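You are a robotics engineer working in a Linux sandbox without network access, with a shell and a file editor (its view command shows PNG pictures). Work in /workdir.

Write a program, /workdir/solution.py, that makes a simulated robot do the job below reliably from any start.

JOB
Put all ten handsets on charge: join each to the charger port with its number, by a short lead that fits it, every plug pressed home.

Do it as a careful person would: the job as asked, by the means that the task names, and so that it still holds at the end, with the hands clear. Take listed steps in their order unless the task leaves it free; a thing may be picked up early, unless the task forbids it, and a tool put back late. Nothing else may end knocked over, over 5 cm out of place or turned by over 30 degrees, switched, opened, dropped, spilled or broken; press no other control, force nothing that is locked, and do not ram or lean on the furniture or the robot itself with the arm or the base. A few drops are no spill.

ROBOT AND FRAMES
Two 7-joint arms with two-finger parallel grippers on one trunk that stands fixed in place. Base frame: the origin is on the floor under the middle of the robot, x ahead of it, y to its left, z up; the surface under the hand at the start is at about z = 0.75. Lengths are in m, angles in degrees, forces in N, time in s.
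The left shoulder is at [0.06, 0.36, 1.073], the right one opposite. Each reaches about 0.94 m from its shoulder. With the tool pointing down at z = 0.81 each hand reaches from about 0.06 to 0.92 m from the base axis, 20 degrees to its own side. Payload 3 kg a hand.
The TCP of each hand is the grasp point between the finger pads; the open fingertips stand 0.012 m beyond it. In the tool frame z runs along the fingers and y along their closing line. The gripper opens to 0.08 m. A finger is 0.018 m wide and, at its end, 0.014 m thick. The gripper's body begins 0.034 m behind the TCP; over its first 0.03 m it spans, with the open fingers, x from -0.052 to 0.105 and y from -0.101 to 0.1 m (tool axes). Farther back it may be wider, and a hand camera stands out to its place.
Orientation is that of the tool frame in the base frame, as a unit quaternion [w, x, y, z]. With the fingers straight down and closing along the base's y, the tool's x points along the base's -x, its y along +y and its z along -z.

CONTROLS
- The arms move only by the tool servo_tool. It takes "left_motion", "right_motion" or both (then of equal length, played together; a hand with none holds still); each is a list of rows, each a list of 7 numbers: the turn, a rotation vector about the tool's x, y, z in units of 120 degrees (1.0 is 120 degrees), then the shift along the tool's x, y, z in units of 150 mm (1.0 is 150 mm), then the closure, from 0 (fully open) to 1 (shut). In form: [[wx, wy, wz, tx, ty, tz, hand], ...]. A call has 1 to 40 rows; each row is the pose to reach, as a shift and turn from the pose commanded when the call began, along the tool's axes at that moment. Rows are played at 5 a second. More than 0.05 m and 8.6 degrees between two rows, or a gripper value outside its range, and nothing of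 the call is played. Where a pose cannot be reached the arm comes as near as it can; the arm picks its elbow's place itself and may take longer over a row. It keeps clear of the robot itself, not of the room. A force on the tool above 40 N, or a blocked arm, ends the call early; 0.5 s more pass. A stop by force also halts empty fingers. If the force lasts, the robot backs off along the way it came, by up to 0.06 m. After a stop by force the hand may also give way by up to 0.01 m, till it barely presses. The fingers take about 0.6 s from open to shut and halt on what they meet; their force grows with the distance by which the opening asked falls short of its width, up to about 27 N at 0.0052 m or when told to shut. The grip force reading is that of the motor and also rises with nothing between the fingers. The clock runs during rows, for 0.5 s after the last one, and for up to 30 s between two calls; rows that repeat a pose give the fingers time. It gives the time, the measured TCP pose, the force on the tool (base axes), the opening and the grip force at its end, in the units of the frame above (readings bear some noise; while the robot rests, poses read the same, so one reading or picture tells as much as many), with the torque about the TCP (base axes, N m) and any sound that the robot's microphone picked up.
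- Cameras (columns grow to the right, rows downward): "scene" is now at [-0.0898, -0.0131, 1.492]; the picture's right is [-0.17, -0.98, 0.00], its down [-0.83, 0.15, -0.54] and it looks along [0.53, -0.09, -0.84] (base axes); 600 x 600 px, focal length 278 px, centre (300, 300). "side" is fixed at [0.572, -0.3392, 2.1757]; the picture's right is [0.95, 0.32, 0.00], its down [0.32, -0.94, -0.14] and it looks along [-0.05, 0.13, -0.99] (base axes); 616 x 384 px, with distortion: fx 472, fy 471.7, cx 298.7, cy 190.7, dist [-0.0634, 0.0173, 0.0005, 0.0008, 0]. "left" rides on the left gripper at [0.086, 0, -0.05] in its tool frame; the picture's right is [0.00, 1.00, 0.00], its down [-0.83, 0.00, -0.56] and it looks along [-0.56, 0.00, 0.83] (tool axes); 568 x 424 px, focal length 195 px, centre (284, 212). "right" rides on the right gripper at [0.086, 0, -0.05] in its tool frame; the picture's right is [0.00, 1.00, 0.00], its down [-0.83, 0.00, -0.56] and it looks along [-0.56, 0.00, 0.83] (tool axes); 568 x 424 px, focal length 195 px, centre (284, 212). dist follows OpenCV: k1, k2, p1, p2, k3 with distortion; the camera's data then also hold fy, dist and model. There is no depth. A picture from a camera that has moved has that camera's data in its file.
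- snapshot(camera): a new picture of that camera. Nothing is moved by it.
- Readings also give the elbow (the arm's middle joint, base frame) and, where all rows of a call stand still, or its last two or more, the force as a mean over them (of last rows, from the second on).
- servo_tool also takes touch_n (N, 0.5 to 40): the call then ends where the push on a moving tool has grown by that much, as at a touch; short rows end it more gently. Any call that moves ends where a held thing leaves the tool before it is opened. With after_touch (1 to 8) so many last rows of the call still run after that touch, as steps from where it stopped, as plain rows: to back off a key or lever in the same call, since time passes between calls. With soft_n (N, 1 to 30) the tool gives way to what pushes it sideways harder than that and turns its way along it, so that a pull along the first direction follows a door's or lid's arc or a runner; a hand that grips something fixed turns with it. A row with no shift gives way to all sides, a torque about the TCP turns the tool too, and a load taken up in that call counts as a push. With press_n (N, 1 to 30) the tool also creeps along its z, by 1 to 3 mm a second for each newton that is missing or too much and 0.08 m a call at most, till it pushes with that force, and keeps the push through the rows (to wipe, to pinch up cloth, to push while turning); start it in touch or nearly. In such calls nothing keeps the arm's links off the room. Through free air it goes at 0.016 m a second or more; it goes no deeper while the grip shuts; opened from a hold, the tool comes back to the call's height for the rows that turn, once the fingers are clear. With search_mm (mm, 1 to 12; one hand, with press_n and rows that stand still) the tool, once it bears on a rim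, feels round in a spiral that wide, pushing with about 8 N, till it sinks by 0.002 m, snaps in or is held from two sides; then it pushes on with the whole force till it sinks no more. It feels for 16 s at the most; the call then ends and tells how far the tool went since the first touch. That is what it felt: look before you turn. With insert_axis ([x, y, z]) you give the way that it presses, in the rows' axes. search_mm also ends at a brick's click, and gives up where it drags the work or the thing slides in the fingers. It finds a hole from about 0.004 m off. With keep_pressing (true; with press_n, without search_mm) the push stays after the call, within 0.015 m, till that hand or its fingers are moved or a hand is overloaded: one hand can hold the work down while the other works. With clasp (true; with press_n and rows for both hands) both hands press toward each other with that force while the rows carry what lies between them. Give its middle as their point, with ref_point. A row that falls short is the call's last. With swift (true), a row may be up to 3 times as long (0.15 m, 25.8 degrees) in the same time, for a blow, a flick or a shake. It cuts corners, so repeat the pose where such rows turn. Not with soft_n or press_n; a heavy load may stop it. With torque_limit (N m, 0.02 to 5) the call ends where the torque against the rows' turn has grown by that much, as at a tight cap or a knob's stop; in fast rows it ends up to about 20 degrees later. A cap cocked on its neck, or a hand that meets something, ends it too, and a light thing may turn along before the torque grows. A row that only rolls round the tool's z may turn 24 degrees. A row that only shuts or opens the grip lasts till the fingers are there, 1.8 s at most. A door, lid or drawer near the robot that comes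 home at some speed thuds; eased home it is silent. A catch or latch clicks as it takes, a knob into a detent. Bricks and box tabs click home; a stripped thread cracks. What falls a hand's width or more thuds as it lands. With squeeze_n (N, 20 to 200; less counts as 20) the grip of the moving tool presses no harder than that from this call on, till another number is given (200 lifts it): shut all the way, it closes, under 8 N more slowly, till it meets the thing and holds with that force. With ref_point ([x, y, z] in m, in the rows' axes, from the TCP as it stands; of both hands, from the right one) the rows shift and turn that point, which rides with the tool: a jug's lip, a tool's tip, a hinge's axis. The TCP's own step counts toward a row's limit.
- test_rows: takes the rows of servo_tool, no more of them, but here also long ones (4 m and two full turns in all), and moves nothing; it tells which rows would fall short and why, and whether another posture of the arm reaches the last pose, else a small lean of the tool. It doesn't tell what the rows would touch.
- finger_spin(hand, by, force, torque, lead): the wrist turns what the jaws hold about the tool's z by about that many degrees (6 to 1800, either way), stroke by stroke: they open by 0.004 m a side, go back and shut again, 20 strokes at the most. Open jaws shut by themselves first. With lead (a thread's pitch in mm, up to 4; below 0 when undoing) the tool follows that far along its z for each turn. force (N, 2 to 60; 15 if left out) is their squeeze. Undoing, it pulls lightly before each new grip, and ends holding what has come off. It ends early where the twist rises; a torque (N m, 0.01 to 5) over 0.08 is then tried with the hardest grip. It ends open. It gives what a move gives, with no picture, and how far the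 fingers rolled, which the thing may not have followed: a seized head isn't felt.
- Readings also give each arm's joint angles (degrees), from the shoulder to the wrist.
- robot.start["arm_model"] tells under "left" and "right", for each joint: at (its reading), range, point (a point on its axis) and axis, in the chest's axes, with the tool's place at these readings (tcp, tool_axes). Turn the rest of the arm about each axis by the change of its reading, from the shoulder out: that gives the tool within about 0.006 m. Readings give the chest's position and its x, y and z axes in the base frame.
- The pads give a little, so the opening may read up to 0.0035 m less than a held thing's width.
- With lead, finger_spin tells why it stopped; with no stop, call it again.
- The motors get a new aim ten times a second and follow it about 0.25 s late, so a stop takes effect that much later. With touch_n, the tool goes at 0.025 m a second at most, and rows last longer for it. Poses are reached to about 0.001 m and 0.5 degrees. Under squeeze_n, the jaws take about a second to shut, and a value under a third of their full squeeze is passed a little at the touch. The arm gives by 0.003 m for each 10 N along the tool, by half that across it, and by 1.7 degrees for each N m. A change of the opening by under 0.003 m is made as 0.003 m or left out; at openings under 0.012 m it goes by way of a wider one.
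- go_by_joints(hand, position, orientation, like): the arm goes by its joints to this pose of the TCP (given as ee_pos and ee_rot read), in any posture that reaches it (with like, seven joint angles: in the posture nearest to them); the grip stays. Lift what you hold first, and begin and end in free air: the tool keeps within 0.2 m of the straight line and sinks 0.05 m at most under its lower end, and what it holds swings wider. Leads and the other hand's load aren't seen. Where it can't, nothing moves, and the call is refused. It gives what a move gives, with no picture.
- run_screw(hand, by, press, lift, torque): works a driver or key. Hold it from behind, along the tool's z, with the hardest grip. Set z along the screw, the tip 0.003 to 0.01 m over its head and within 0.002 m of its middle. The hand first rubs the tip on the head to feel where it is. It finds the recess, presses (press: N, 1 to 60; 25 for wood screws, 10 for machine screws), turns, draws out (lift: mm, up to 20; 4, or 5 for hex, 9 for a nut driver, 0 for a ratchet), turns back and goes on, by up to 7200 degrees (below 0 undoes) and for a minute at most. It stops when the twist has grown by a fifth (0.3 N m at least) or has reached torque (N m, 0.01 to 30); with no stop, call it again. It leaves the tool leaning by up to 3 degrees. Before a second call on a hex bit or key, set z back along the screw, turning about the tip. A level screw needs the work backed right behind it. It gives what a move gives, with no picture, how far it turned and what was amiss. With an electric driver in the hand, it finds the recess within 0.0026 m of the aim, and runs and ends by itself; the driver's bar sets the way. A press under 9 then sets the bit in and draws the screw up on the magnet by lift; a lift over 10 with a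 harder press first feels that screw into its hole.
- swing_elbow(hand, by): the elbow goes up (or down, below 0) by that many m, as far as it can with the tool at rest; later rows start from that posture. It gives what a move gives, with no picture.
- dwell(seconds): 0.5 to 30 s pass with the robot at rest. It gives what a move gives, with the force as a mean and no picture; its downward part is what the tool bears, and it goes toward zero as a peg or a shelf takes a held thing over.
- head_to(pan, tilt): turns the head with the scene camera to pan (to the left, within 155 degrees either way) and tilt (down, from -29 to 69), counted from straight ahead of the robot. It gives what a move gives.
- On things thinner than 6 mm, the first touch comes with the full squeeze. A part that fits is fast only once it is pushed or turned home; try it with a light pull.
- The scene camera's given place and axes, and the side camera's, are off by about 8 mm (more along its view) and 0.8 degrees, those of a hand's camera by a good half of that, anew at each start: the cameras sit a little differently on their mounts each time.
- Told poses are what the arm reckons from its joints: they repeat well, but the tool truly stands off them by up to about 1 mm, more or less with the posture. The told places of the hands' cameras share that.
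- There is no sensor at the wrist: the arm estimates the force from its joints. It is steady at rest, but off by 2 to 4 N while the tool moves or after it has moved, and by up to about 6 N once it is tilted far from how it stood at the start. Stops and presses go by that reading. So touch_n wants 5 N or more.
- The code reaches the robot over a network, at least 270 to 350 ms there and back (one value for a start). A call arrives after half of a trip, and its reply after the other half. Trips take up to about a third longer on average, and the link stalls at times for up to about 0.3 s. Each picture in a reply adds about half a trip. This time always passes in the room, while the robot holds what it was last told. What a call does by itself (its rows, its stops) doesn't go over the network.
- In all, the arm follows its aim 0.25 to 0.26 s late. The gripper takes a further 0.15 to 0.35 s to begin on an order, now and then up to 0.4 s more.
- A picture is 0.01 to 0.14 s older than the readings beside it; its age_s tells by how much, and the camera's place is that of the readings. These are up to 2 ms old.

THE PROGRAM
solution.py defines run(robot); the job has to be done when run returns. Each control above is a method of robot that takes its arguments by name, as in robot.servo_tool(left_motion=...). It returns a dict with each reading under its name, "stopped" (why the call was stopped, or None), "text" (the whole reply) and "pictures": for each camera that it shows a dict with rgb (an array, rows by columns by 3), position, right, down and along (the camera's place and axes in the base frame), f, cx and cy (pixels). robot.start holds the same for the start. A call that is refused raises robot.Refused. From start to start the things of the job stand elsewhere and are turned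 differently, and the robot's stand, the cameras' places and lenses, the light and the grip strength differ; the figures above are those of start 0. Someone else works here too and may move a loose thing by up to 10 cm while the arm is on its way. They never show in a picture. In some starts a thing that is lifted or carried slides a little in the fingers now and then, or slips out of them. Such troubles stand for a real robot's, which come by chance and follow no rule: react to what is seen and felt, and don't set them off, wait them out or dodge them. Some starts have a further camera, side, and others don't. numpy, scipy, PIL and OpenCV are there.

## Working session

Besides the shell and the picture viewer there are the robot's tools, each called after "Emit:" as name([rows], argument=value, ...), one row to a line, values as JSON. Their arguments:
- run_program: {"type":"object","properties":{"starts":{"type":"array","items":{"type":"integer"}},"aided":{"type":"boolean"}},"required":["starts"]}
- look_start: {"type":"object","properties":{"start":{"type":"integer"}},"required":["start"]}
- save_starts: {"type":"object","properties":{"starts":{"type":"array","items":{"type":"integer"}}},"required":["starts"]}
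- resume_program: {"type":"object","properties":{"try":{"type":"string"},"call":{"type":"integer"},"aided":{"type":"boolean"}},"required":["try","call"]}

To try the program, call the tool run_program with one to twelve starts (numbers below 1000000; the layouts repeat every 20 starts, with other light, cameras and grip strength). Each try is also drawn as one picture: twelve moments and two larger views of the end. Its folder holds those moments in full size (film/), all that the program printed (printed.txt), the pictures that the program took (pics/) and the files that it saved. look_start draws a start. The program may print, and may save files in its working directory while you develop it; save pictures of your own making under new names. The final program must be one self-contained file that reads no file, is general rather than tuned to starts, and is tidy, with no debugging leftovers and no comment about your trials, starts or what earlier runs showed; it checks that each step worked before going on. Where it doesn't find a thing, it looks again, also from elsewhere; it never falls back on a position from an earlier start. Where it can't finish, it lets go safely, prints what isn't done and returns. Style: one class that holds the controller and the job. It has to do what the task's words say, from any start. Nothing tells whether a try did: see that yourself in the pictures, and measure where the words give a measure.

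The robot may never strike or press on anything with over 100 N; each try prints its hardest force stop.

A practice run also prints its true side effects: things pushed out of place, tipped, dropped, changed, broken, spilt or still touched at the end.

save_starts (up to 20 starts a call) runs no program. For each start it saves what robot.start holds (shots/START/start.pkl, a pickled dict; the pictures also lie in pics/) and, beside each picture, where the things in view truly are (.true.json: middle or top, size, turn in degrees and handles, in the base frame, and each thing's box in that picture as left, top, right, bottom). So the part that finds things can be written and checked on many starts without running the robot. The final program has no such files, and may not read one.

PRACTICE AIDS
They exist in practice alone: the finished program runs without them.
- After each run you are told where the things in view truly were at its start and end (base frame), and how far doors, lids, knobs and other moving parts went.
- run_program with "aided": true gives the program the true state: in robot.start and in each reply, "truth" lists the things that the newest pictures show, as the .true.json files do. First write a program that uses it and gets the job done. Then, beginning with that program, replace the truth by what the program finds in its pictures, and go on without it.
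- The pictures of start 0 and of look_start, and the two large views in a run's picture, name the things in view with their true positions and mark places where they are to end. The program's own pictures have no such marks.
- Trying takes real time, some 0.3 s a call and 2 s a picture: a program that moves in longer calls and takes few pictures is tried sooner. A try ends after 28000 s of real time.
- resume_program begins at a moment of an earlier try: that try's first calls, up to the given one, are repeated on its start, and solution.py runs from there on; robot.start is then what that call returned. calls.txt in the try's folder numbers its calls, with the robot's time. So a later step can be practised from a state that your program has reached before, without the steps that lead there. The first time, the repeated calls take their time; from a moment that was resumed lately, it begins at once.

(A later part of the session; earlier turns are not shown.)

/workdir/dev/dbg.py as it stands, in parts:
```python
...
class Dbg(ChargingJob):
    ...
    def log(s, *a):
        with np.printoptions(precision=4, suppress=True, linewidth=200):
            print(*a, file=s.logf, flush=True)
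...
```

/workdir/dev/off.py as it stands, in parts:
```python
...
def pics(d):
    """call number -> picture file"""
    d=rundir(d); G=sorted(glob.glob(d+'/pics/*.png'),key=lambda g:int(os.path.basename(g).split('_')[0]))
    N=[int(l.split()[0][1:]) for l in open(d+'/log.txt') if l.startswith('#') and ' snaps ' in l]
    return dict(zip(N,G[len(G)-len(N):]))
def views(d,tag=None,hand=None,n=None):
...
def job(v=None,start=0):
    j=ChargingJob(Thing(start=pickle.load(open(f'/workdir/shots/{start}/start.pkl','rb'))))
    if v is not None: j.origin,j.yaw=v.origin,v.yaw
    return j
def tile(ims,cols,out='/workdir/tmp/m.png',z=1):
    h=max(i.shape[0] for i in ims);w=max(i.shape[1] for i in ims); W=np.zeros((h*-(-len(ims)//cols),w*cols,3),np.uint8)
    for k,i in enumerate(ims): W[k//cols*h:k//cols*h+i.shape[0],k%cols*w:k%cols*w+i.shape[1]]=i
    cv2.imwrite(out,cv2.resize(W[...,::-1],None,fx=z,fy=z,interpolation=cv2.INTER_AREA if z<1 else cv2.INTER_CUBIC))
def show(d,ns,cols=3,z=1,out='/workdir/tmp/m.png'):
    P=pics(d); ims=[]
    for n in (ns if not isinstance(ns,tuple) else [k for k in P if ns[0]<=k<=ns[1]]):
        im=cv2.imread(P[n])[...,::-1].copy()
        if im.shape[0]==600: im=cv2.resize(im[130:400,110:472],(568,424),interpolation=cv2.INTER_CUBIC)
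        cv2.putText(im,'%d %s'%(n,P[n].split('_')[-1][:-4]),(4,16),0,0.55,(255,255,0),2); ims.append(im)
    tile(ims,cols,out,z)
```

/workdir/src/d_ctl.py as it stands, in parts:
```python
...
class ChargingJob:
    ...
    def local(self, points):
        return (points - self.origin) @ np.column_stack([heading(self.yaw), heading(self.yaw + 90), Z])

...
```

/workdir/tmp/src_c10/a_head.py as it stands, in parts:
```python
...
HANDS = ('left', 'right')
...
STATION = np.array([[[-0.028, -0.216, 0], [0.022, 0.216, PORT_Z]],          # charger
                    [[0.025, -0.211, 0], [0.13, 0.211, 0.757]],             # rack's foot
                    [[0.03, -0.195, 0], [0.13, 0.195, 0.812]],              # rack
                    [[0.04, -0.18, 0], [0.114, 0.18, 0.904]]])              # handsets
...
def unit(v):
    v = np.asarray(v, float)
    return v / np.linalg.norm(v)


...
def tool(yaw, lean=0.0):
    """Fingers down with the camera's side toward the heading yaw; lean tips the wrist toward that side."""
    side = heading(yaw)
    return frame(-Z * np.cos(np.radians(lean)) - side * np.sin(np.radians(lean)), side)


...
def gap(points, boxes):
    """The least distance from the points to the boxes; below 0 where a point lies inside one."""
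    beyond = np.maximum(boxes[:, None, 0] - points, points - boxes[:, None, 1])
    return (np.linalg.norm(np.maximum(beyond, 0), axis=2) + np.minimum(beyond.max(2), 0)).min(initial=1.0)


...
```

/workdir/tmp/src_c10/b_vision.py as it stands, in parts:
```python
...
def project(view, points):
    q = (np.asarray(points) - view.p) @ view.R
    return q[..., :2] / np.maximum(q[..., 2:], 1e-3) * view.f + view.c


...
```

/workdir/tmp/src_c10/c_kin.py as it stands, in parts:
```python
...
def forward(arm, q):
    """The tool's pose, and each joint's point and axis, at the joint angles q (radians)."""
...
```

```bash
cd /workdir; sed -n '/^#168 /,/^#204 /p' runs/029_start12/log.txt | cut -c1-420; python3 - <<'E'
exec(open('/workdir/dev/off.py').read())
show('029_start12',(165,204),3,0.9)
for v in views('029_start12',n=range(165,215)):
    print(v.n, v.tool[0], v.tool[1][:,0], [(t['name'],t['centre'],t.get('tilt')) for t in v.truth if t['centre'][2]>0.77 and 'plug' in t['name']])
print(v.origin)
E
```

```text
#168 t=356.1 r=379 snaps camer=right 
< VERDICT 9w:789/0 9r:883/0 10w:789/0 10n:914/0
> plug_in_wide [<slot 7>]
>> take_lead [right black]
>>> choose_plug [black]
>>>> scan [front 0]
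#169 t=360.4 r=381 go_by hand=right | p=[0.4946, -0.0539, 1.0599] w=0.0260 F=[0.2, -0.6, -0.3] q=[26, 8, 6, 108, 10, 81, 29] 
#170 t=361.8 r=382 servo right=3 | p=[0.4958, -0.0528, 0.944] w=0.0320 F=[1.7, -0.1, -0.1] q=[26, 16, 6, 115, 10, 66, 27] 
#171 t=361.8 r=383 snaps camer=right 
<<<< scan [<w wide 0.81 (0.4870,0.1562) 253 c5>] [None None]
<<< choose_plug <b wide 0.74 (0.7165,-0.4324) 102 c56> [None None]
>>> fetch [<b wide 0.74 (0.7165,-0.4324) 102 c56> right]
>>>> look_closely [right <b wide 0.74 (0.7165,-0.4324) 102 c56> <>]
#172 t=365.2 r=386 servo right=3 | p=[0.4955, -0.0535, 1.06] w=0.0320 F=[1.6, 0.7, -1.9] q=[25, 8, 6, 108, 10, 81, 29] 
#173 t=367.3 r=387 go_by hand=right | p=[0.6592, -0.4438, 1.0599] w=0.0320 F=[0.3, 0.7, 0.0] q=[-3, 6, -5, 116, -4, 49, 20] 
#174 t=369.7 r=388 servo right=7 | p=[0.7182, -0.4433, 0.8392] w=0.0320 F=[0.5, 0.3, 0.4] q=[-5, 34, -2, 109, -5, 28, 23] 
#175 t=369.7 r=389 snaps camer=right 
<<<< look_closely <b wide 0.77 (0.7159,-0.4305) 102 c56> [None None]
#176 t=374.2 r=394 servo right=4 | p=[0.7192, -0.4409, 0.7899] w=0.0479 F=[0.3, 0.2, -0.2] q=[-5, 41, -2, 107, -4, 22, 23] 
#177 t=376.9 r=399 servo touch=14 right=8 | p=[0.7209, -0.4432, 0.7706] w=0.0479 F=[0.7, 0.5, 0.6] q=[-5, 43, -2, 106, -5, 20, 23] STOP  8 (right hand): the arm was blocked (forearm on something outside) heard: pop
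!!! SETBACK in fetch the fingers did not get down to the bench
> recover [<slot 7>]
#178 t=377.9 r=400 servo left_=1 | p=[0.3596, 0.4, 1.4002] w=0.0321 F=[-1.0, -1.1, -0.4] q=[-5, -34, -2, 101, -1, 113, -56] 
#179 t=378.9 r=402 servo right=1 | p=[0.7209, -0.4432, 0.7705] w=0.0479 F=[0.7, 0.4, 0.5] q=[-5, 43, -2, 106, -5, 20, 23] 
#180 t=380.8 r=404 servo right=5 | p=[0.7044, -0.4365, 0.8572] w=0.0479 F=[0.3, -0.4, -0.5] q=[-4, 30, -2, 113, -5, 27, 23] 
#181 t=382.9 r=406 servo right=6 | p=[0.66, -0.4363, 1.061] w=0.0479 F=[0.7, -0.5, 0.1] q=[-4, 5, -2, 116, -4, 48, 21] 
#182 t=385.8 r=408 go_by hand=right | p=[0.3603, -0.4004, 1.3999] w=0.0479 F=[0.4, 0.1, 0.0] q=[-5, -34, -2, 101, -1, 113, -57] 
> plug_in_wide [<slot 7>]
>> take_lead [right black]
>>> choose_plug [black]
>>>> scan [front 0]
#183 t=388.9 r=409 go_by hand=right | p=[0.4953, -0.0533, 1.0597] w=0.0479 F=[2.3, -0.5, -0.5] q=[22, 8, 10, 108, 9, 82, 29] 
#184 t=390.4 r=410 servo right=3 | p=[0.4956, -0.0539, 0.9447] w=0.0320 F=[-0.1, -0.1, 0.0] q=[26, 16, 6, 116, 10, 66, 26] 
#185 t=390.4 r=411 snaps camer=right 
<<<< scan [<w wide 0.80 (0.4870,0.1562) 253 c5>] [None None]
>>>> scan [right back 0]
#186 t=392.6 r=412 servo right=3 | p=[0.4951, -0.0531, 1.059] w=0.0320 F=[0.7, 1.0, -1.6] q=[26, 8, 6, 108, 10, 81, 29] 
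#187 t=395.3 r=413 go_by hand=right | p=[0.66, -0.4427, 1.0603] w=0.0320 F=[0.7, 1.1, 0.2] q=[-6, 10, -2, 106, 0, 63, -8] 
#188 t=397.7 r=414 servo right=4 | p=[0.6923, -0.4446, 0.9498] w=0.0320 F=[0.7, 2.2, -0.8] q=[-6, 23, -2, 106, 1, 51, -8] 
#189 t=397.7 r=415 snaps camer=right 
<<<< scan [<w wide 0.89 (0.6514,-0.4542) 55 c56> <w white 0.81 (0.6712,-0.4804) 65 c56> <b black 0.81 (0.5801,-0.4407) 105 c56> <b wide edge 0.78 (0.5569,-0.4538) 99 c56> <b black edge 0.76 (0.7561,-0.4232) 102 c56> <b wide 0.76 (0.7166,-0.4321) 102 c56>] [None None]
<<< choose_plug <b wide 0.76 (0.7166,-0.4321) 102 c56> [None None]
>>> fetch [<b wide 0.76 (0.7166,-0.4321) 102 c56> right]
>>>> look_closely [right <b wide 0.76 (0.7166,-0.4321) 102 c56> <>]
#190 t=404.9 r=422 servo right=7 | p=[0.6594, -0.444, 1.0605] w=0.0320 F=[0.2, 0.0, 0.4] q=[-5, 10, -3, 107, 0, 63, 8] 
#191 t=407.1 r=423 servo right=7 | p=[0.7184, -0.4423, 0.8387] w=0.0320 F=[0.5, 0.0, 0.8] q=[-5, 37, -2, 100, 3, 43, 7] 
#192 t=407.1 r=424 snaps camer=right 
<<<< look_closely <b wide 0.78 (0.7162,-0.4311) 102 c26> [None None]
#193 t=411.4 r=428 servo right=4 | p=[0.7191, -0.4429, 0.7831] w=0.0590 F=[-0.6, 0.5, 0.5] q=[-5, 44, -2, 99, 2, 37, 7] 
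#194 t=413.6 r=429 servo touch=14 right=7 | p=[0.7184, -0.443, 0.7626] w=0.0590 F=[0.9, -0.7, 0.1] q=[-5, 46, -2, 98, 2, 36, 7] 
#195 t=415.8 r=431 servo right=1 | p=[0.7183, -0.4432, 0.7619] w=0.0333 F=[1.8, 0.0, 0.1] q=[-5, 46, -2, 98, 2, 36, 7] 
#196 t=419.3 r=435 servo right=12 | p=[0.6579, -0.4431, 1.0896] w=0.0333 F=[1.0, 0.1, -1.0] q=[-4, 9, -4, 104, 0, 68, 7] 
#197 t=422.7 r=438 go_by hand=right | p=[0.6588, -0.444, 1.0898] w=0.0333 F=[1.5, 1.2, 1.2] q=[-10, 9, 2, 104, 0, 67, -92] 
#198 t=428.2 r=445 servo right=23 | p=[0.4295, 0.0513, 1.0614] w=0.0333 F=[1.4, -0.3, 0.2] q=[11, 2, 38, 118, -2, 60, -36] 
#199 t=430.1 r=448 go_by hand=right | p=[0.4293, 0.052, 1.0617] w=0.0333 F=[0.8, 0.6, -0.3] q=[31, 2, 18, 118, -1, 60, -37] 
#200 t=431.4 r=450 servo right=12 | p=[0.4244, 0.0093, 1.0049] w=0.0000 F=[0.9, 0.3, 0.9] q=[29, 0, 16, 129, 0, 51, -40] STOP  3 (right hand): the held thing left the tool
!!! SETBACK in fetch stopped in row 3 (right hand): the held thing left the tool; the commanded pose is now the measured one
> recover [<slot 7>]
#201 t=432.5 r=451 servo left_=1 | p=[0.3601, 0.3999, 1.4002] w=0.0321 F=[-0.7, -0.6, -0.4] q=[-5, -34, -2, 101, -1, 113, -56]  heard: thud, thud, thud
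#202 t=433.9 r=451 servo right=1 | p=[0.4246, 0.0095, 1.0048] w=0.0260 F=[1.1, 0.2, 0.9] q=[29, 0, 16, 129, 0, 51, -40] 
#203 t=435.8 r=452 servo right=5 | p=[0.4244, 0.0093, 1.095] w=0.0260 F=[1.2, -0.5, 0.1] q=[29, -6, 16, 122, 2, 64, -41] 
#204 t=437.9 r=453 go_by hand=right | p=[0.3593, -0.4001, 1.4006] w=0.0260 F=[1.7, 0.8, -0.7] q=[-5, -34, -2, 101, -1, 113, -56] 
171 [ 0.4958 -0.0528  0.944 ] [-0.9395  0.      0.3426] [('wide black plug', [0.532, -0.286, 0.789], 0), ('round-pin black plug', [0.608, -0.286, 0.883], 0), ('wide white plug', [0.532, -0.324, 0.789], 0), ('narrow white plug', [0.608, -0.324, 0.914], 0)]
175 [ 0.7182 -0.4433  0.8392] [-0.8888  0.4237 -0.1743] [('wide black plug', [0.532, -0.286, 0.789], 0), ('wide white plug', [0.532, -0.324, 0.789], 0), ('narrow white plug', [0.608, -0.324, 0.914], 0)]
185 [ 0.4956 -0.0539  0.9447] [-0.9401 -0.003   0.3407] [('wide black plug', [0.532, -0.286, 0.789], 0), ('round-pin black plug', [0.608, -0.286, 0.883], 0), ('wide white plug', [0.532, -0.324, 0.789], 0), ('narrow white plug', [0.596, -0.308, 0.909], 69)]
189 [ 0.6923 -0.4446  0.9498] [-1.    -0.002 -0.006] [('wide black plug', [0.532, -0.286, 0.789], 0), ('wide white plug', [0.532, -0.324, 0.789], 0), ('narrow white plug', [0.596, -0.308, 0.909], 69)]
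192 [ 0.7184 -0.4423  0.8387] [-0.9619  0.2735  0.0051] [('wide black plug', [0.532, -0.286, 0.789], 0), ('wide white plug', [0.532, -0.324, 0.789], 0), ('narrow white plug', [0.596, -0.308, 0.909], 69)]
207 [ 0.4956 -0.0541  0.9443] [-0.9401 -0.0023  0.3408] [('wide black plug', [0.532, -0.286, 0.789], 0), ('round-pin black plug', [0.608, -0.286, 0.883], 0), ('wide white plug', [0.532, -0.324, 0.789], 0), ('narrow white plug', [0.596, -0.308, 0.909], 69)]
212 [0.6925 0.1369 0.9522] [-1.     0.    -0.006] [('wide black plug', [0.532, -0.286, 0.789], 0), ('round-pin black plug', [0.608, -0.286, 0.883], 0), ('wide white plug', [0.532, -0.324, 0.789], 0), ('narrow white plug', [0.596, -0.308, 0.909], 69)]
[ 0.5314 -0.1537  0.    ]
```

View /workdir/tmp/m.png

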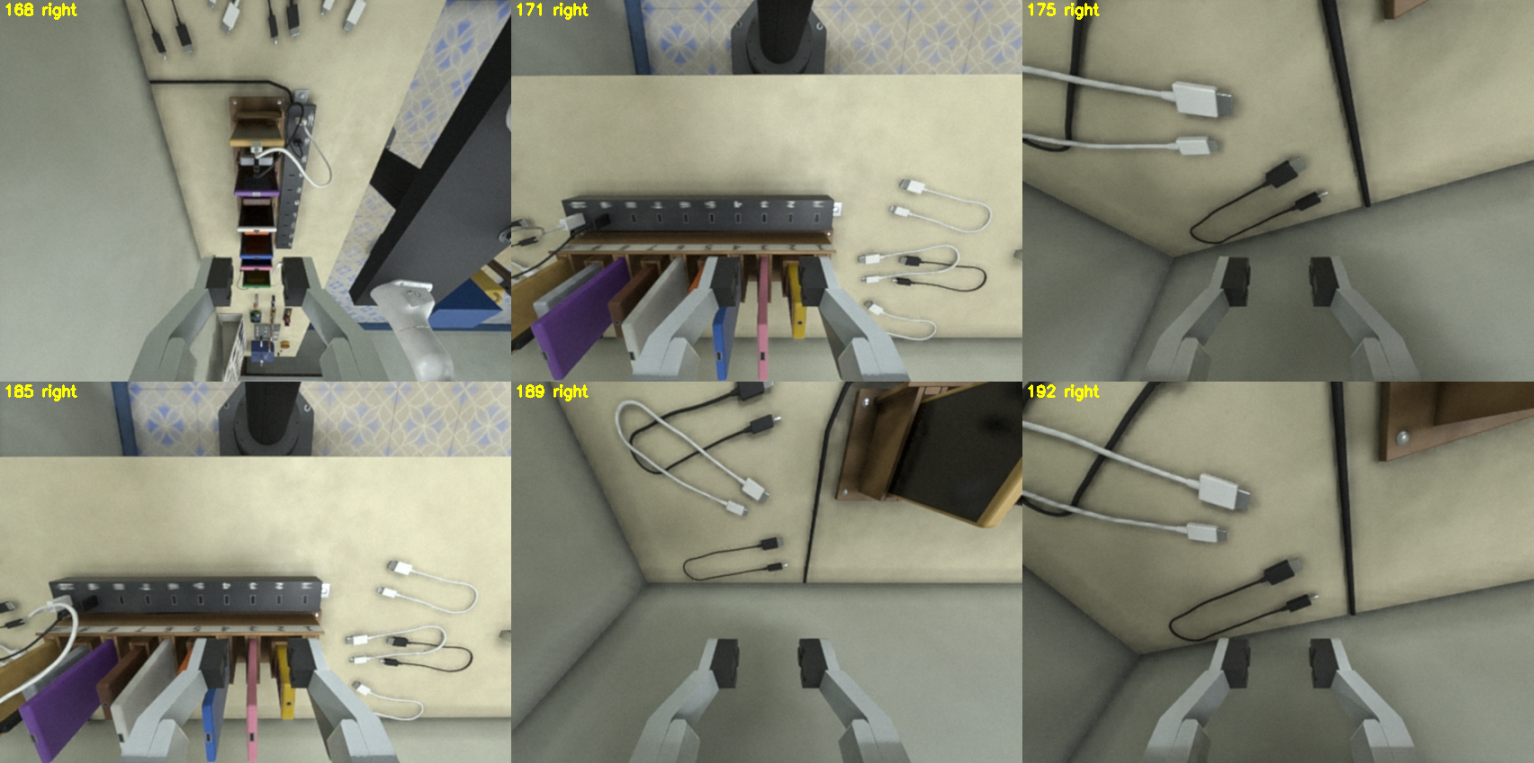

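```bash
cd /workdir; python3 - <<'E'
exec(open('/workdir/dev/off.py').read())
j=job(None,12); a=j.arms['right']
print(a.limits.T)
for q in ([-5,43,-2,106,-5,20,23],[-5, 46, -2, 98, 2, 36, 7],[-6, 30, -2, 132, 2, 19, 102],[-27, 22, -2, 146, 3, 12, 79],[-16,26,-2,139,2,15,90]):
    t,R,P,A=forward(a,np.radians(q)); print(q,t); print(P[3:].round(3).tolist())
E
python3 - <<'E'
import cv2,numpy as np,glob
fs=sorted(glob.glob('/workdir/runs/029_start12/film/*.png')); print(fs)
im=cv2.imread(fs[3]); print(im.shape)
E
```

```text
[[-164.  -99. -164.    6. -164.  -33. -209.]
 [ 164.   99.  164.  174.  164.  179.  119.]]
[-5, 43, -2, 106, -5, 20, 23] [ 0.7252 -0.4414  0.775 ]
[[0.334, -0.387, 1.248], [0.601, -0.424, 0.961], [0.601, -0.424, 0.961], [0.707, -0.434, 0.873]]
[-5, 46, -2, 98, 2, 36, 7] [ 0.7203 -0.44    0.7643]
[[0.343, -0.388, 1.233], [0.633, -0.427, 0.971], [0.633, -0.427, 0.971], [0.72, -0.439, 0.864]]
[-6, 30, -2, 132, 2, 19, 102] [ 0.5655 -0.4347  0.7574]
[[0.288, -0.387, 1.305], [0.482, -0.419, 0.966], [0.482, -0.419, 0.966], [0.567, -0.434, 0.857]]
[-27, 22, -2, 146, 3, 12, 79] [ 0.4453 -0.5794  0.7698]
[[0.232, -0.451, 1.335], [0.371, -0.533, 0.977], [0.371, -0.533, 0.977], [0.445, -0.579, 0.87]]
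[-16, 26, -2, 139, 2, 15, 90] [ 0.515  -0.5121  0.7645]
[[0.264, -0.421, 1.321], [0.433, -0.481, 0.971], [0.433, -0.481, 0.971], [0.515, -0.512, 0.864]]
['/workdir/runs/029_start12/film/00_0s.png', '/workdir/runs/029_start12/film/01_52s.png', '/workdir/runs/029_start12/film/02_108s.png', '/workdir/runs/029_start12/film/03_195s.png', '/workdir/runs/029_start12/film/04_306s.png', '/workdir/runs/029_start12/film/05_475s.png', '/workdir/runs/029_start12/film/06_689s.png', '/workdir/runs/029_start12/film/07_861s.png', '/workdir/runs/029_start12/film/08_1061s.png', '/workdir/runs/029_start12/film/09_1379s.png', '/workdir/runs/029_start12/film/10_1695s.png', '/workdir/runs/029_start12/film/11_1933s.png']
(400, 640, 3)
```

View /workdir/runs/029_start3/film.png

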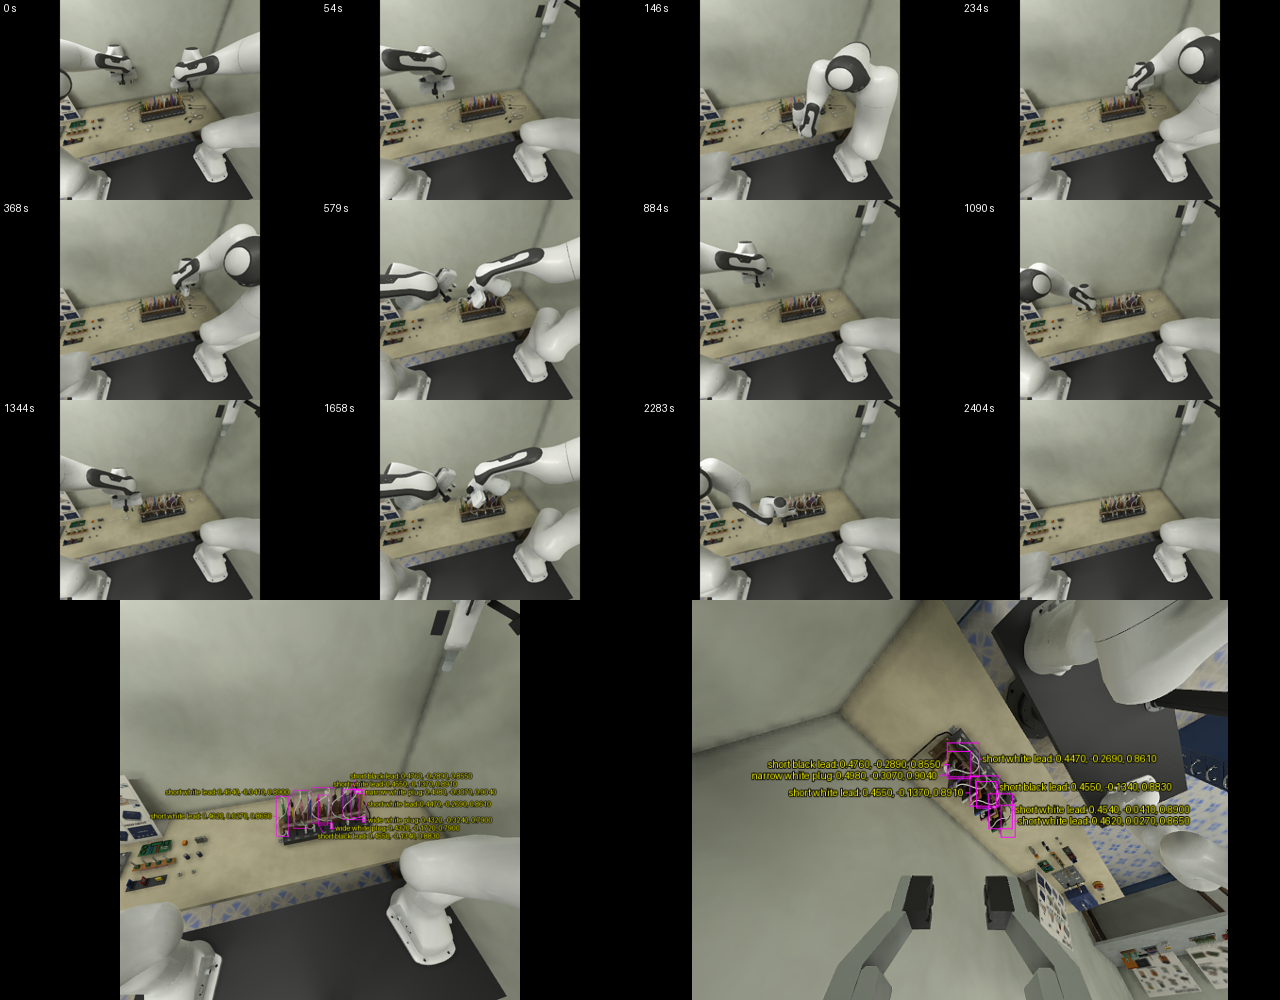

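```bash
cd /workdir; python3 - <<'E'
exec(open('/workdir/dev/off.py').read())
st=pickle.load(open('shots/0/start.pkl','rb')); j=job(None,0)
ims=[]
for cam in ('scene','side'):
    pc=st['pictures'][cam]; im=pc['rgb'].copy(); z=1.6; im=cv2.resize(im,None,fx=z,fy=z,interpolation=cv2.INTER_CUBIC)
    v=Thing(p=np.array(pc['position']),R=np.column_stack([pc['right'],pc['down'],pc['along']]),f=pc['f'],c=np.array([pc['cx'],pc['cy']]))
    for h in HANDS:
        t,R,P,A=forward(j.arms[h],np.radians(st[h+'_joint angles'])); print(h,P[3:].round(3).tolist(),A[3:].round(2).tolist())
        for a,b,col in ((P[3],P[4],(0,255,0)),(P[5],P[5]+A[5]*0.13,(255,0,0)),(P[5],P[5]-A[5]*0.13,(0,0,255)),(P[6],t,(255,255,0))):
            cv2.line(im,*[tuple(int(x*z) for x in project(v,q)) for q in (a,b)],col,2)
    ims.append(im[:620])
tile(ims,2)
E
```

```text
left [[0.083, 0.344, 1.398], [0.426, 0.198, 1.276], [0.426, 0.198, 1.276], [0.507, 0.163, 1.169]] [[0.4, 0.92, 0.02], [-0.8, 0.34, 0.51], [0.39, 0.92, -0.0], [-0.0, 0.0, 1.0]]
right [[0.04, -0.352, 1.399], [0.373, -0.263, 1.209], [0.373, -0.263, 1.209], [0.458, -0.242, 1.102]] [[-0.28, 0.96, -0.04], [0.73, 0.18, -0.66], [-0.24, 0.97, 0.0], [-0.0, 0.0, -1.0]]
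left [[0.083, 0.344, 1.398], [0.426, 0.198, 1.276], [0.426, 0.198, 1.276], [0.507, 0.163, 1.169]] [[0.4, 0.92, 0.02], [-0.8, 0.34, 0.51], [0.39, 0.92, -0.0], [-0.0, 0.0, 1.0]]
right [[0.04, -0.352, 1.399], [0.373, -0.263, 1.209], [0.373, -0.263, 1.209], [0.458, -0.242, 1.102]] [[-0.28, 0.96, -0.04], [0.73, 0.18, -0.66], [-0.24, 0.97, 0.0], [-0.0, 0.0, -1.0]]
```

View /workdir/tmp/m.png

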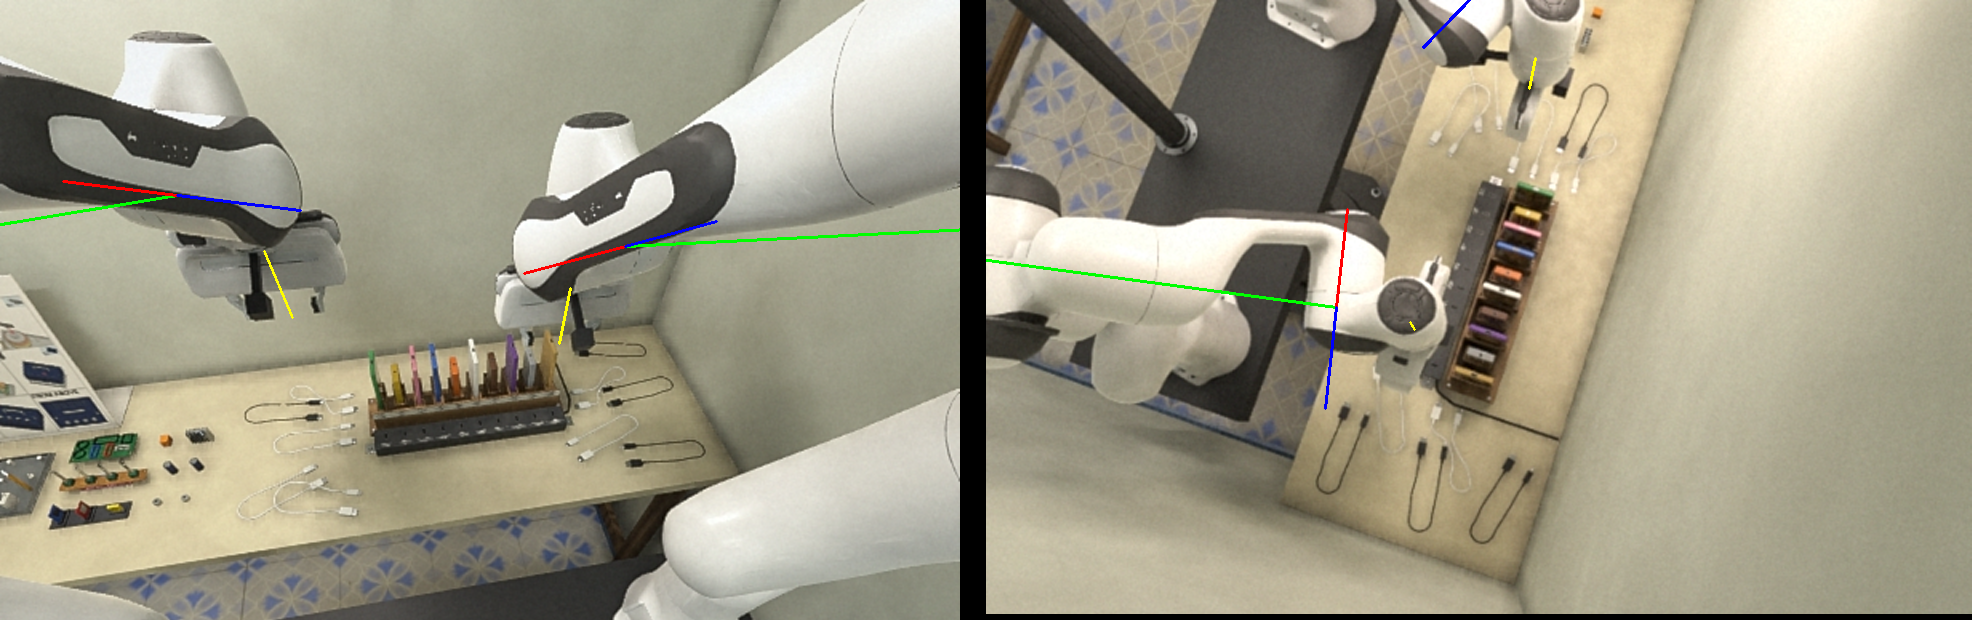

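```bash
cd /workdir; cat dev/calls.py; cat > tmp/y1.py <<'E'
exec(open('/workdir/dev/off.py').read())
def forearm(arm,q):
    t,R,P,A=forward(arm,np.radians(q)); inward=-arm.side*A[5]; up=unit(P[3]-P[4])
    return P[5]+np.outer([0,0.05,0.09,0.09],inward)+np.outer([0,0,0,0.06],up)
for f in sorted(glob.glob('runs/02[679]*/log.txt')):
    run=f[5:-8]; s=int(run.split('start')[1]); j=job(None,s)
    S=sorted(glob.glob('runs/%s/s*.pkl'%run))
    if not S: continue
    st={int(x[-8:-4]):pickle.load(open(x,'rb')) for x in S}; out=[];ctx=''
    for l in open(f):
        if re.match(r'>+ (plug_in|lay_anew|fetch|set_down|lay_out|recover|seat_wide|pick|scan|find_free)',l): ctx=l.split()[1]
        if not l.startswith('#'): continue
        n=int(l.split()[0][1:]); ks=[k for k in st if k<=n]
        m=re.search(r'(left|right).*q=(\[[^\]]*\])',l)
        if not ks or not m: continue
        d=st[max(ks)]; j.origin,j.yaw=d['origin'],d['yaw']
        F=j.local(forearm(j.arms[m.group(1)],eval(m.group(2))))
        done=[x for x in d['slots'] if x.ends_in==2]
        plugs=np.reshape([[[0.07,x.v-0.006,0],[0.084,x.v+0.006,x.socket[2]+0.035]] for x in done],(-1,2,3))
        g=gap(F,plugs)-0.047; h=gap(F,STATION)-0.047
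        if g<0.02 or h<0.012: out.append('%d %s %s g%d h%d%s'%(n,ctx,m.group(1)[0],g*1000,h*1000,' POP' if 'pop' in l else ''))
    print(run,'; '.join(out))
E
python3 tmp/y1.py
for x in "015_start9 41" "019_start3 554" "019_start3 629" "021_start8 56" "022_start4 392" "026_start13 46" "026_start13 712" "027_start6 768" "027_start6 806"; do set -- $x; echo == $x; grep -B7 "^#$2 " runs/$1/log.txt | grep '^#' | sed 's/ q=\[[^]]*\]//; s/ F=\[[^]]*\]//' | cut -c1-150 | tail -4; done
```

```text
exec(open('/workdir/dev/off.py').read())
import re,ast
def calls(run):
    for l in open(rundir(run)+'/log.txt'):
        m=re.match(r'#(\d+) t=\S+ r=\d+ (\w+) (.*?)\| p=(\[.*?\]) w=(\S+) F=\[.*?\] q=(\[.*?\])',l)
        if m: yield int(m[1]),m[2],'right' if 'right' in m[3] else 'left',np.array(eval(m[4])),float(m[5]),np.array(eval(m[6])),l
        else: yield None,l,None,None,None,None,l
if __name__=='__main__':
  for run in ('027_start6','027_start17','027_start11','027_start13'):
    v=views(run,n=26)[0]; j=job(v,int(run.split('start')[1])); out=[]; el=[]
    C=list(calls(run))
    for i,(n,c,h,p,w,q,l) in enumerate(C):
        if c.startswith('>> hand_over [left]') and C[i-1][0]:
            n,c,h,p,w,q,l=C[i-1]
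            if p[2]>1: continue
            P,R,_,_=forward(j.arms['left'],np.radians(q)); away=(P+R@[0.025,0,-0.06],R)
            f=posture(j.arms['left'],away); f0=posture(j.arms['left'],(P,R))
            r=[x for x in C[i:i+9] if x[0] and x[2]=='left'][1]
            out.append('#%d q4 %d/%d/%d->%d q6 %d/%d st %.1f %.1f%s'%(n,q[3],f0[0][3],f[0][3],r[5][3],q[5],f[0][5],j.strain('left',(P,R)),j.strain('left',away),' STOP' if 'STOP' in r[6] else ''))
        elif n and h=='right':
            pts=forward(j.arms['right'],np.radians(q))[2]
            el.append((round(j.local(pts[2:4])[:,1].min()-RIGHT,3),n))
    print(run,*out,sep='\n  '); print(sorted(el)[:12])
026_start10 552 fetch r g16 h43; 553 fetch r g-2 h20; 554 fetch r g-2 h20
026_start13 128 fetch r g13 h15; 129 fetch r g13 h15; 695 fetch r g29 h2; 696 fetch r g29 h2
026_start6 
026_start7 
027_start11 173 fetch r g11 h22; 174 fetch r g11 h22; 736 fetch r g7 h37; 737 fetch r g-7 h16; 738 fetch r g-7 h20
027_start13 557 pick r g19 h47; 558 pick r g3 h26; 559 pick r g2 h30
027_start17 162 fetch r g4 h37; 163 fetch r g-14 h17; 164 fetch r g-14 h17; 379 pick r g5 h26; 380 pick r g5 h26
027_start6 374 fetch r g10 h42; 375 fetch r g-9 h22; 376 fetch r g-9 h22
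029_start1 
029_start12 176 fetch r g-13 h19; 177 fetch r g-28 h4 POP; 179 recover r g-28 h4; 193 fetch r g10 h34; 194 fetch r g-1 h19; 195 fetch r g-1 h19; 588 fetch r g3 h33; 589 fetch r g-9 h20; 590 fetch r g-9 h20; 592 recover r g-9 h20; 659 fetch r g16 h40; 660 fetch r g5 h25; 661 fetch r g-1 h20; 663 recover r g-1 h20; 730 fetch r g1 h33; 731 fetch r g-13 h19; 732 fetch r g-13 h19; 734 recover r g-13 h19; 801 fetch r g-14 h17; 802 fetch r g-27 h2; 803 fetch r g-27 h2; 805 recover r g-27 h2; 872 fetch r g7 h34; 873 fetch r g-5 h19; 874 fetch r g-4 h20; 876 recover r g-4 h20
029_start19 393 fetch r g19 h40; 394 fetch r g8 h20; 395 fetch r g8 h20; 491 pick r g16 h37; 492 pick r g16 h37; 841 fetch r g27 h5; 842 fetch r g27 h5
029_start3 305 fetch r g7 h40; 306 fetch r g-18 h14; 307 fetch r g-18 h14
029_start4 512 fetch r g10 h26; 513 fetch r g10 h26
029_start9 489 fetch r g11 h42; 490 fetch r g-6 h23; 491 fetch r g-6 h23; 502 pick r g12 h37; 503 pick r g-5 h19; 504 pick r g-5 h19
== 015_start9 41
#38 t=81.4 r=69 servo left_=4 | p=[0.2944, -0.44, 0.7783] w=0.0322 
#39 t=83.0 r=70 servo left_=4 | p=[0.2932, -0.439, 0.765] w=0.0322 
#40 t=84.5 r=71 servo left_=1 | p=[0.2932, -0.4393, 0.7655] w=0.0149 
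#41 t=86.9 r=74 servo left_=34 | p=[0.2928, -0.4394, 0.9617] w=0.0000 STOP  9 (left hand): the held thing left the tool heard: thud
== 019_start3 554
#551 t=1338.5 r=1694 servo right=4 | p=[0.3641, -0.4333, 0.7864] w=0.0250 
#552 t=1340.8 r=1696 servo touch=14 right=7 | p=[0.3644, -0.4335, 0.7657] w=0.0250 
#553 t=1342.2 r=1698 servo right=1 | p=[0.3644, -0.4335, 0.7657] w=0.0152 
#554 t=1344.4 r=1703 servo right=34 | p=[0.3643, -0.4341, 0.9128] w=0.0000 STOP  7 (right hand): the held thing left the tool heard: thud
== 019_start3 629
#626 t=1521.7 r=1945 servo touch=14 left_=7 | p=[0.2717, 0.0508, 0.7657] w=0.0380 
#627 t=1523.1 r=1948 servo left_=1 | p=[0.2719, 0.0507, 0.7654] w=0.0255 
#628 t=1528.8 r=1958 servo left_=24 | p=[0.3328, 0.1596, 1.0591] w=0.0255 
#629 t=1530.2 r=1960 servo left_=12 | p=[0.3256, 0.1188, 1.0028] w=0.0000 STOP  3 (left hand): the held thing left the tool heard: thud
== 021_start8 56
#53 t=122.1 r=145 servo right=5 | p=[0.737, -0.4514, 0.7835] w=0.0755 
#54 t=124.1 r=147 servo touch=14 right=6 | p=[0.7373, -0.4513, 0.7657] w=0.0755 
#55 t=126.0 r=151 servo right=1 | p=[0.7373, -0.4512, 0.766] w=0.0027 
#56 t=134.3 r=165 servo right=35 | p=[0.4316, 0.0793, 1.0604] w=0.0000  heard: thud, thud, thud
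== 022_start4 392
#389 t=950.3 r=1410 servo left_=6 | p=[0.5591, 0.1264, 1.0598] w=0.0323 
#390 t=952.1 r=1412 servo left_=5 | p=[0.6191, 0.1259, 0.9506] w=0.0323 
#391 t=952.1 r=1413 snaps camer=left 
#392 t=960.1 r=1426 servo left_=16 | p=[0.5452, 0.1238, 1.0595] w=0.0323  heard: thud
== 026_start13 46
#43 t=87.8 r=82 servo right=1 | p=[0.4247, -0.527, 0.7636] w=0.0014 
#44 t=90.4 r=86 servo right=9 | p=[0.415, -0.3479, 0.7983] w=0.0014 
#45 t=91.8 r=88 servo right=1 | p=[0.4151, -0.348, 0.7984] w=0.0163 
#46 t=97.2 r=93 servo right=22 | p=[0.5256, -0.4834, 1.0602] w=0.0323  heard: thud, thud
== 026_start13 712
#709 t=1719.8 r=3305 servo right=4 | p=[0.3994, -0.1371, 0.7831] w=0.0248 
#710 t=1722.0 r=3309 servo touch=14 right=7 | p=[0.4004, -0.1363, 0.7635] w=0.0248 
#711 t=1723.4 r=3312 servo right=1 | p=[0.4003, -0.1363, 0.7635] w=0.0153 
#712 t=1726.0 r=3322 servo right=28 | p=[0.4155, -0.2816, 0.9352] w=0.0000 STOP  9 (right hand): the held thing left the tool heard: thud
== 027_start6 768
#765 t=1659.4 r=2542 servo left_=4 | p=[0.5931, 0.1243, 0.7827] w=0.0477 
#766 t=1661.6 r=2543 servo touch=14 left_=7 | p=[0.5929, 0.1244, 0.7631] w=0.0477 
#767 t=1663.4 r=2545 servo left_=1 | p=[0.5929, 0.1244, 0.7632] w=0.0323 
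#768 t=1669.5 r=2553 servo left_=26 | p=[0.3912, 0.1391, 1.0997] w=0.0000 STOP  21 (left hand): the held thing left the tool heard: thud
== 027_start6 806
#803 t=1738.9 r=2615 servo right=4 | p=[0.3089, -0.0367, 0.7821] w=0.0249 
#804 t=1740.9 r=2616 servo touch=14 right=6 | p=[0.3079, -0.037, 0.7638] w=0.0249 
#805 t=1742.3 r=2619 servo right=1 | p=[0.3079, -0.0371, 0.7638] w=0.0152 
#806 t=1744.9 r=2623 servo right=19 | p=[0.3077, -0.0376, 0.9597] w=0.0000 STOP  9 (right hand): the held thing left the tool heard: thud
```

```bash
cd /workdir; dev/lg.sh 029_start1 100 | sed -n '/^5[0-9][0-9] wide/,$p'; sed -n '/^#611 /,/^#624 /p' runs/029_start1/log.txt | cut -c1-330; python3 - <<'E'
exec(open('/workdir/dev/off.py').read())
ims=[]
for run,rng in (('029_start1',(604,640)),('029_start3',(588,632))):
    P=pics(run); ns=[k for k in P if rng[0]<=k<=rng[1]]; print(run,ns)
    for n in ns[:6]:
        im=cv2.imread(P[n])[...,::-1].copy(); cv2.putText(im,'%s %d'%(run,n),(4,16),0,0.55,(255,255,0),2); ims.append(im)
tile(ims,3,z=0.9)
E
```

```text
510 wide [<slot 6>]
517 fetch [<w wide 0.76 (0.284,-0.391) 57 c10> right]
534 pick [right <w wide 0.82 (0.305,-0.063) 252 c56> w154 w074 [802.9+]
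561 pick [left <w white 0.87 (0.313,-0.032) 90 c44> w109 w112 [929.0 -6,-3,-4] [925.2 -2,4,-6] [R924.0] [919.4 -3,3,-5] [R918.6]
594 !!! press_home the plug did not go home
595 set_down [right <slot 6>]
613 lay_anew [<slot 6> -0.090]
   #618  p=[0.4176, -0.1493, 0.8438] w=0.0070 F=[-1.2, 0.6, 1.2] STOP  10 (left hand): the force on the tool
618 !!! lay_anew stopped in row 10 (left hand): the force on the tool passed its limit at 126 N (the rea
619 set_down [left <slot 6>]
628 wide [<slot 6>]
631 fetch [<w white edge 0.76 (0.245,-0.075) 264 c3> right]
648 fetch [<w wide edge 0.80 (0.371,-0.195) 347 c32> right]
670 pick [right <w wide 0.90 (0.479,-0.484) 93 c56> w154 w074 [799.9+]
699 lay_out [<slot 6> <w white 0.87 (0.297,-0.021) 95 c45>]
714 pick [left <w white 0.89 (0.269,-0.047) 107 c45> w109 w112 [925.9+]
737 wide [<slot 2>]
752 fetch [<b wide edge 0.73 (0.627,-0.414) 89 c56> right]
763 fetch [<b wide 0.84 (0.488,-0.441) 114 c56> right]
779 pick [right <b wide 0.78 (0.301,0.013) 244 c39> w154 w074 [804.2+]
805 pick [left <b black 0.67 (0.319,0.064) 68 c45> w118 w122 [898.9+]
828 wide [<slot 4>]
832 fetch [<w white edge 0.72 (0.283,0.088) 112 c37> right]
837 !!! look_closely the plug is not where it was seen
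842 wide [<slot 4>]
850 fetch [<w wide 0.64 (0.486,0.116) 239 c56> right]
863 fetch [<w wide 0.80 (0.476,0.104) 265 c28> right]
876 pick [right <w wide 0.81 (0.470,0.148) 252 c19> w154 w074 [798.9+]
903 pick [left <w white 0.87 (0.339,0.059) 85 c45> w112 w112 [929.9 -3,-5,-4] [925.0 -3,5,-7] [R916.4] [916.3 -0,4,-8]
932 !!! press_home the plug did not go home
933 set_down [right <slot 4>]
945 lay_out [<slot 4> <w white 0.68 (0.322,0.046) 13 c43>]
952 !!! lay_out the fingers shut on nothing
960 lay_out [<slot 4> <w white 0.68 (0.324,0.046) 12 c44>]
967 !!! lay_out the fingers shut on nothing
975 pick [left <w white 0.78 (0.342,0.044) 8 c44> w061 w061 [925.2 -2,-3,-3] [R921.8+]
1001 wide [<slot 3>]
1004 fetch [<w white edge 0.71 (0.286,0.082) 114 c36> right]
1009 !!! look_closely the plug is not where it was seen
1014 wide [<slot 3>]
1033 fetch [<w white edge 0.70 (0.286,0.083) 114 c38> right]
1053 fetch [<w wide edge 0.73 (0.322,0.082) 148 c3> right]
1074 pick [right <w wide edge 0.84 (0.368,0.255) 213 c16> w154 w074 [799.8+]
1101 pick [left <w white 0.79 (0.329,0.102) 78 c47> w112 w112 [931.8 -3,-4,-4] [R929.1] [929.1 -1,-6,-3] [R923.8+]
1133 wide [<slot 1>]
1137 fetch [<w white edge 0.75 (0.363,0.076) 346 c52> right]
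1165 fetch [<w white edge 0.73 (0.303,-0.303) 224 c8> right]
1192 fetch [<w white 0.89 (0.308,0.065) 60 c20> right]
1213 fetch [<w wide 0.69 (0.289,0.226) 156 c3> right]
1227 fetch [<w wide edge 0.72 (0.302,-0.037) 231 c3> right]
1244 pick [right <w wide edge 0.77 (0.341,0.045) 140 c51>
1250 !!! pick the plug does not lie squarely in the fingers
1255 wide [<slot 1>]
1258 fetch [<w wide edge 0.77 (0.342,0.046) 138 c51> right]
1280 fetch [<w wide 0.65 (0.322,0.129) 185 c3> right]
1309 pick [right <w wide edge 0.73 (0.303,0.018) 259 c3> w--
1313 fetch [<w wide edge 0.73 (0.303,0.018) 259 c3> right]
1335 fetch [<w white 0.90 (0.351,0.120) 127 c32> right]
1357 pick [right <w wide 0.69 (0.307,0.191) 262 c3> w166 w077 [808.5 -3,2,-2] [R802.8+]
1385 lay_out [<slot 1> <w white edge 0.90 (0.332,0.169) 87 c32>]
1402 pick [left <w white edge 0.73 (0.319,0.070) 90 c27> w061 w061 [922.7+]
#611 t=1447.2 r=1590 servo left_=9 | p=[0.3947, 0.0274, 1.0601] w=0.0320 F=[0.2, 0.9, -0.1] q=[28, -3, 12, 122, 14, 77, 35] 
#612 t=1448.6 r=1591 servo left_=3 | p=[0.3952, 0.0266, 0.9535] w=0.0320 F=[0.6, -0.5, 1.4] q=[28, 5, 13, 129, 14, 62, 33] 
#613 t=1448.6 r=1591 snaps camer=left 
>> lay_anew [<slot 6> -0.090]
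#614 t=1452.5 r=1594 servo left_=9 | p=[0.3856, -0.1722, 1.0609] w=0.0259 F=[-1.6, 1.8, 2.1] q=[40, 10, 23, 111, -28, 53, 78] 
#615 t=1454.8 r=1595 servo left_=4 | p=[0.3877, -0.1719, 0.9095] w=0.0259 F=[0.0, 1.1, 1.6] q=[45, 23, 16, 116, -40, 38, 91] 
#616 t=1460.7 r=1606 servo touch=14 left_=13 | p=[0.4274, -0.1724, 0.798] w=0.0259 F=[-0.4, 1.7, 2.9] q=[47, 38, 9, 109, -49, 30, 96] 
#617 t=1466.5 r=1626 servo left_=1 | p=[0.4269, -0.1712, 0.7992] w=0.0080 F=[-1.2, 2.3, 5.2] q=[47, 38, 9, 109, -49, 30, 96] 
#618 t=1469.2 r=1638 servo left_=22 | p=[0.4176, -0.1493, 0.8438] w=0.0070 F=[-1.2, 0.6, 1.2] q=[45, 30, 11, 116, -45, 32, 94] STOP  10 (left hand): the force on the tool passed its limit at 126 N (the readings are from after the stop) heard: pop
!!! SETBACK in lay_anew stopped in row 10 (left hand): the force on the tool passed its limit at 126 N (the readings are from after the stop); the commanded pose is now the measured one
> recover [<slot 6>]
#619 t=1470.2 r=1641 servo right=1 | p=[0.3603, -0.4003, 1.4003] w=0.0797 F=[0.7, -2.0, 3.9] q=[-6, -34, -1, 101, 0, 113, -57] 
>> set_down [left <slot 6>]
#620 t=1474.9 r=1653 servo left_=19 | p=[0.3174, 0.1295, 1.0711] w=0.0070 F=[-0.2, 0.8, 1.7] q=[39, -50, -11, 170, 45, 44, -89] 
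#621 t=1477.8 r=1659 servo left_=10 | p=[0.3174, -0.0498, 0.839] w=0.0070 F=[1.0, 0.6, 2.4] q=[69, 14, -13, 143, 123, 31, -150] 
#622 t=1479.5 r=1662 servo touch=14 left_=4 | p=[0.3177, -0.0494, 0.8201] w=0.0070 F=[1.0, 1.4, 1.5] q=[68, 17, -13, 142, 125, 32, -152] 
#623 t=1480.9 r=1664 servo left_=1 | p=[0.3175, -0.0502, 0.8202] w=0.0198 F=[0.7, 0.7, 1.5] q=[68, 18, -13, 142, 124, 32, -152] 
#624 t=1482.9 r=1667 servo left_=1 | p=[0.3175, -0.0502, 0.8202] w=0.0800 F=[0.9, 0.7, 1.7] q=[68, 17, -13, 142, 124, 32, -152] 
029_start1 [607, 610, 613, 631, 636]
029_start3 [588, 591, 600, 617, 620, 623, 631]
```

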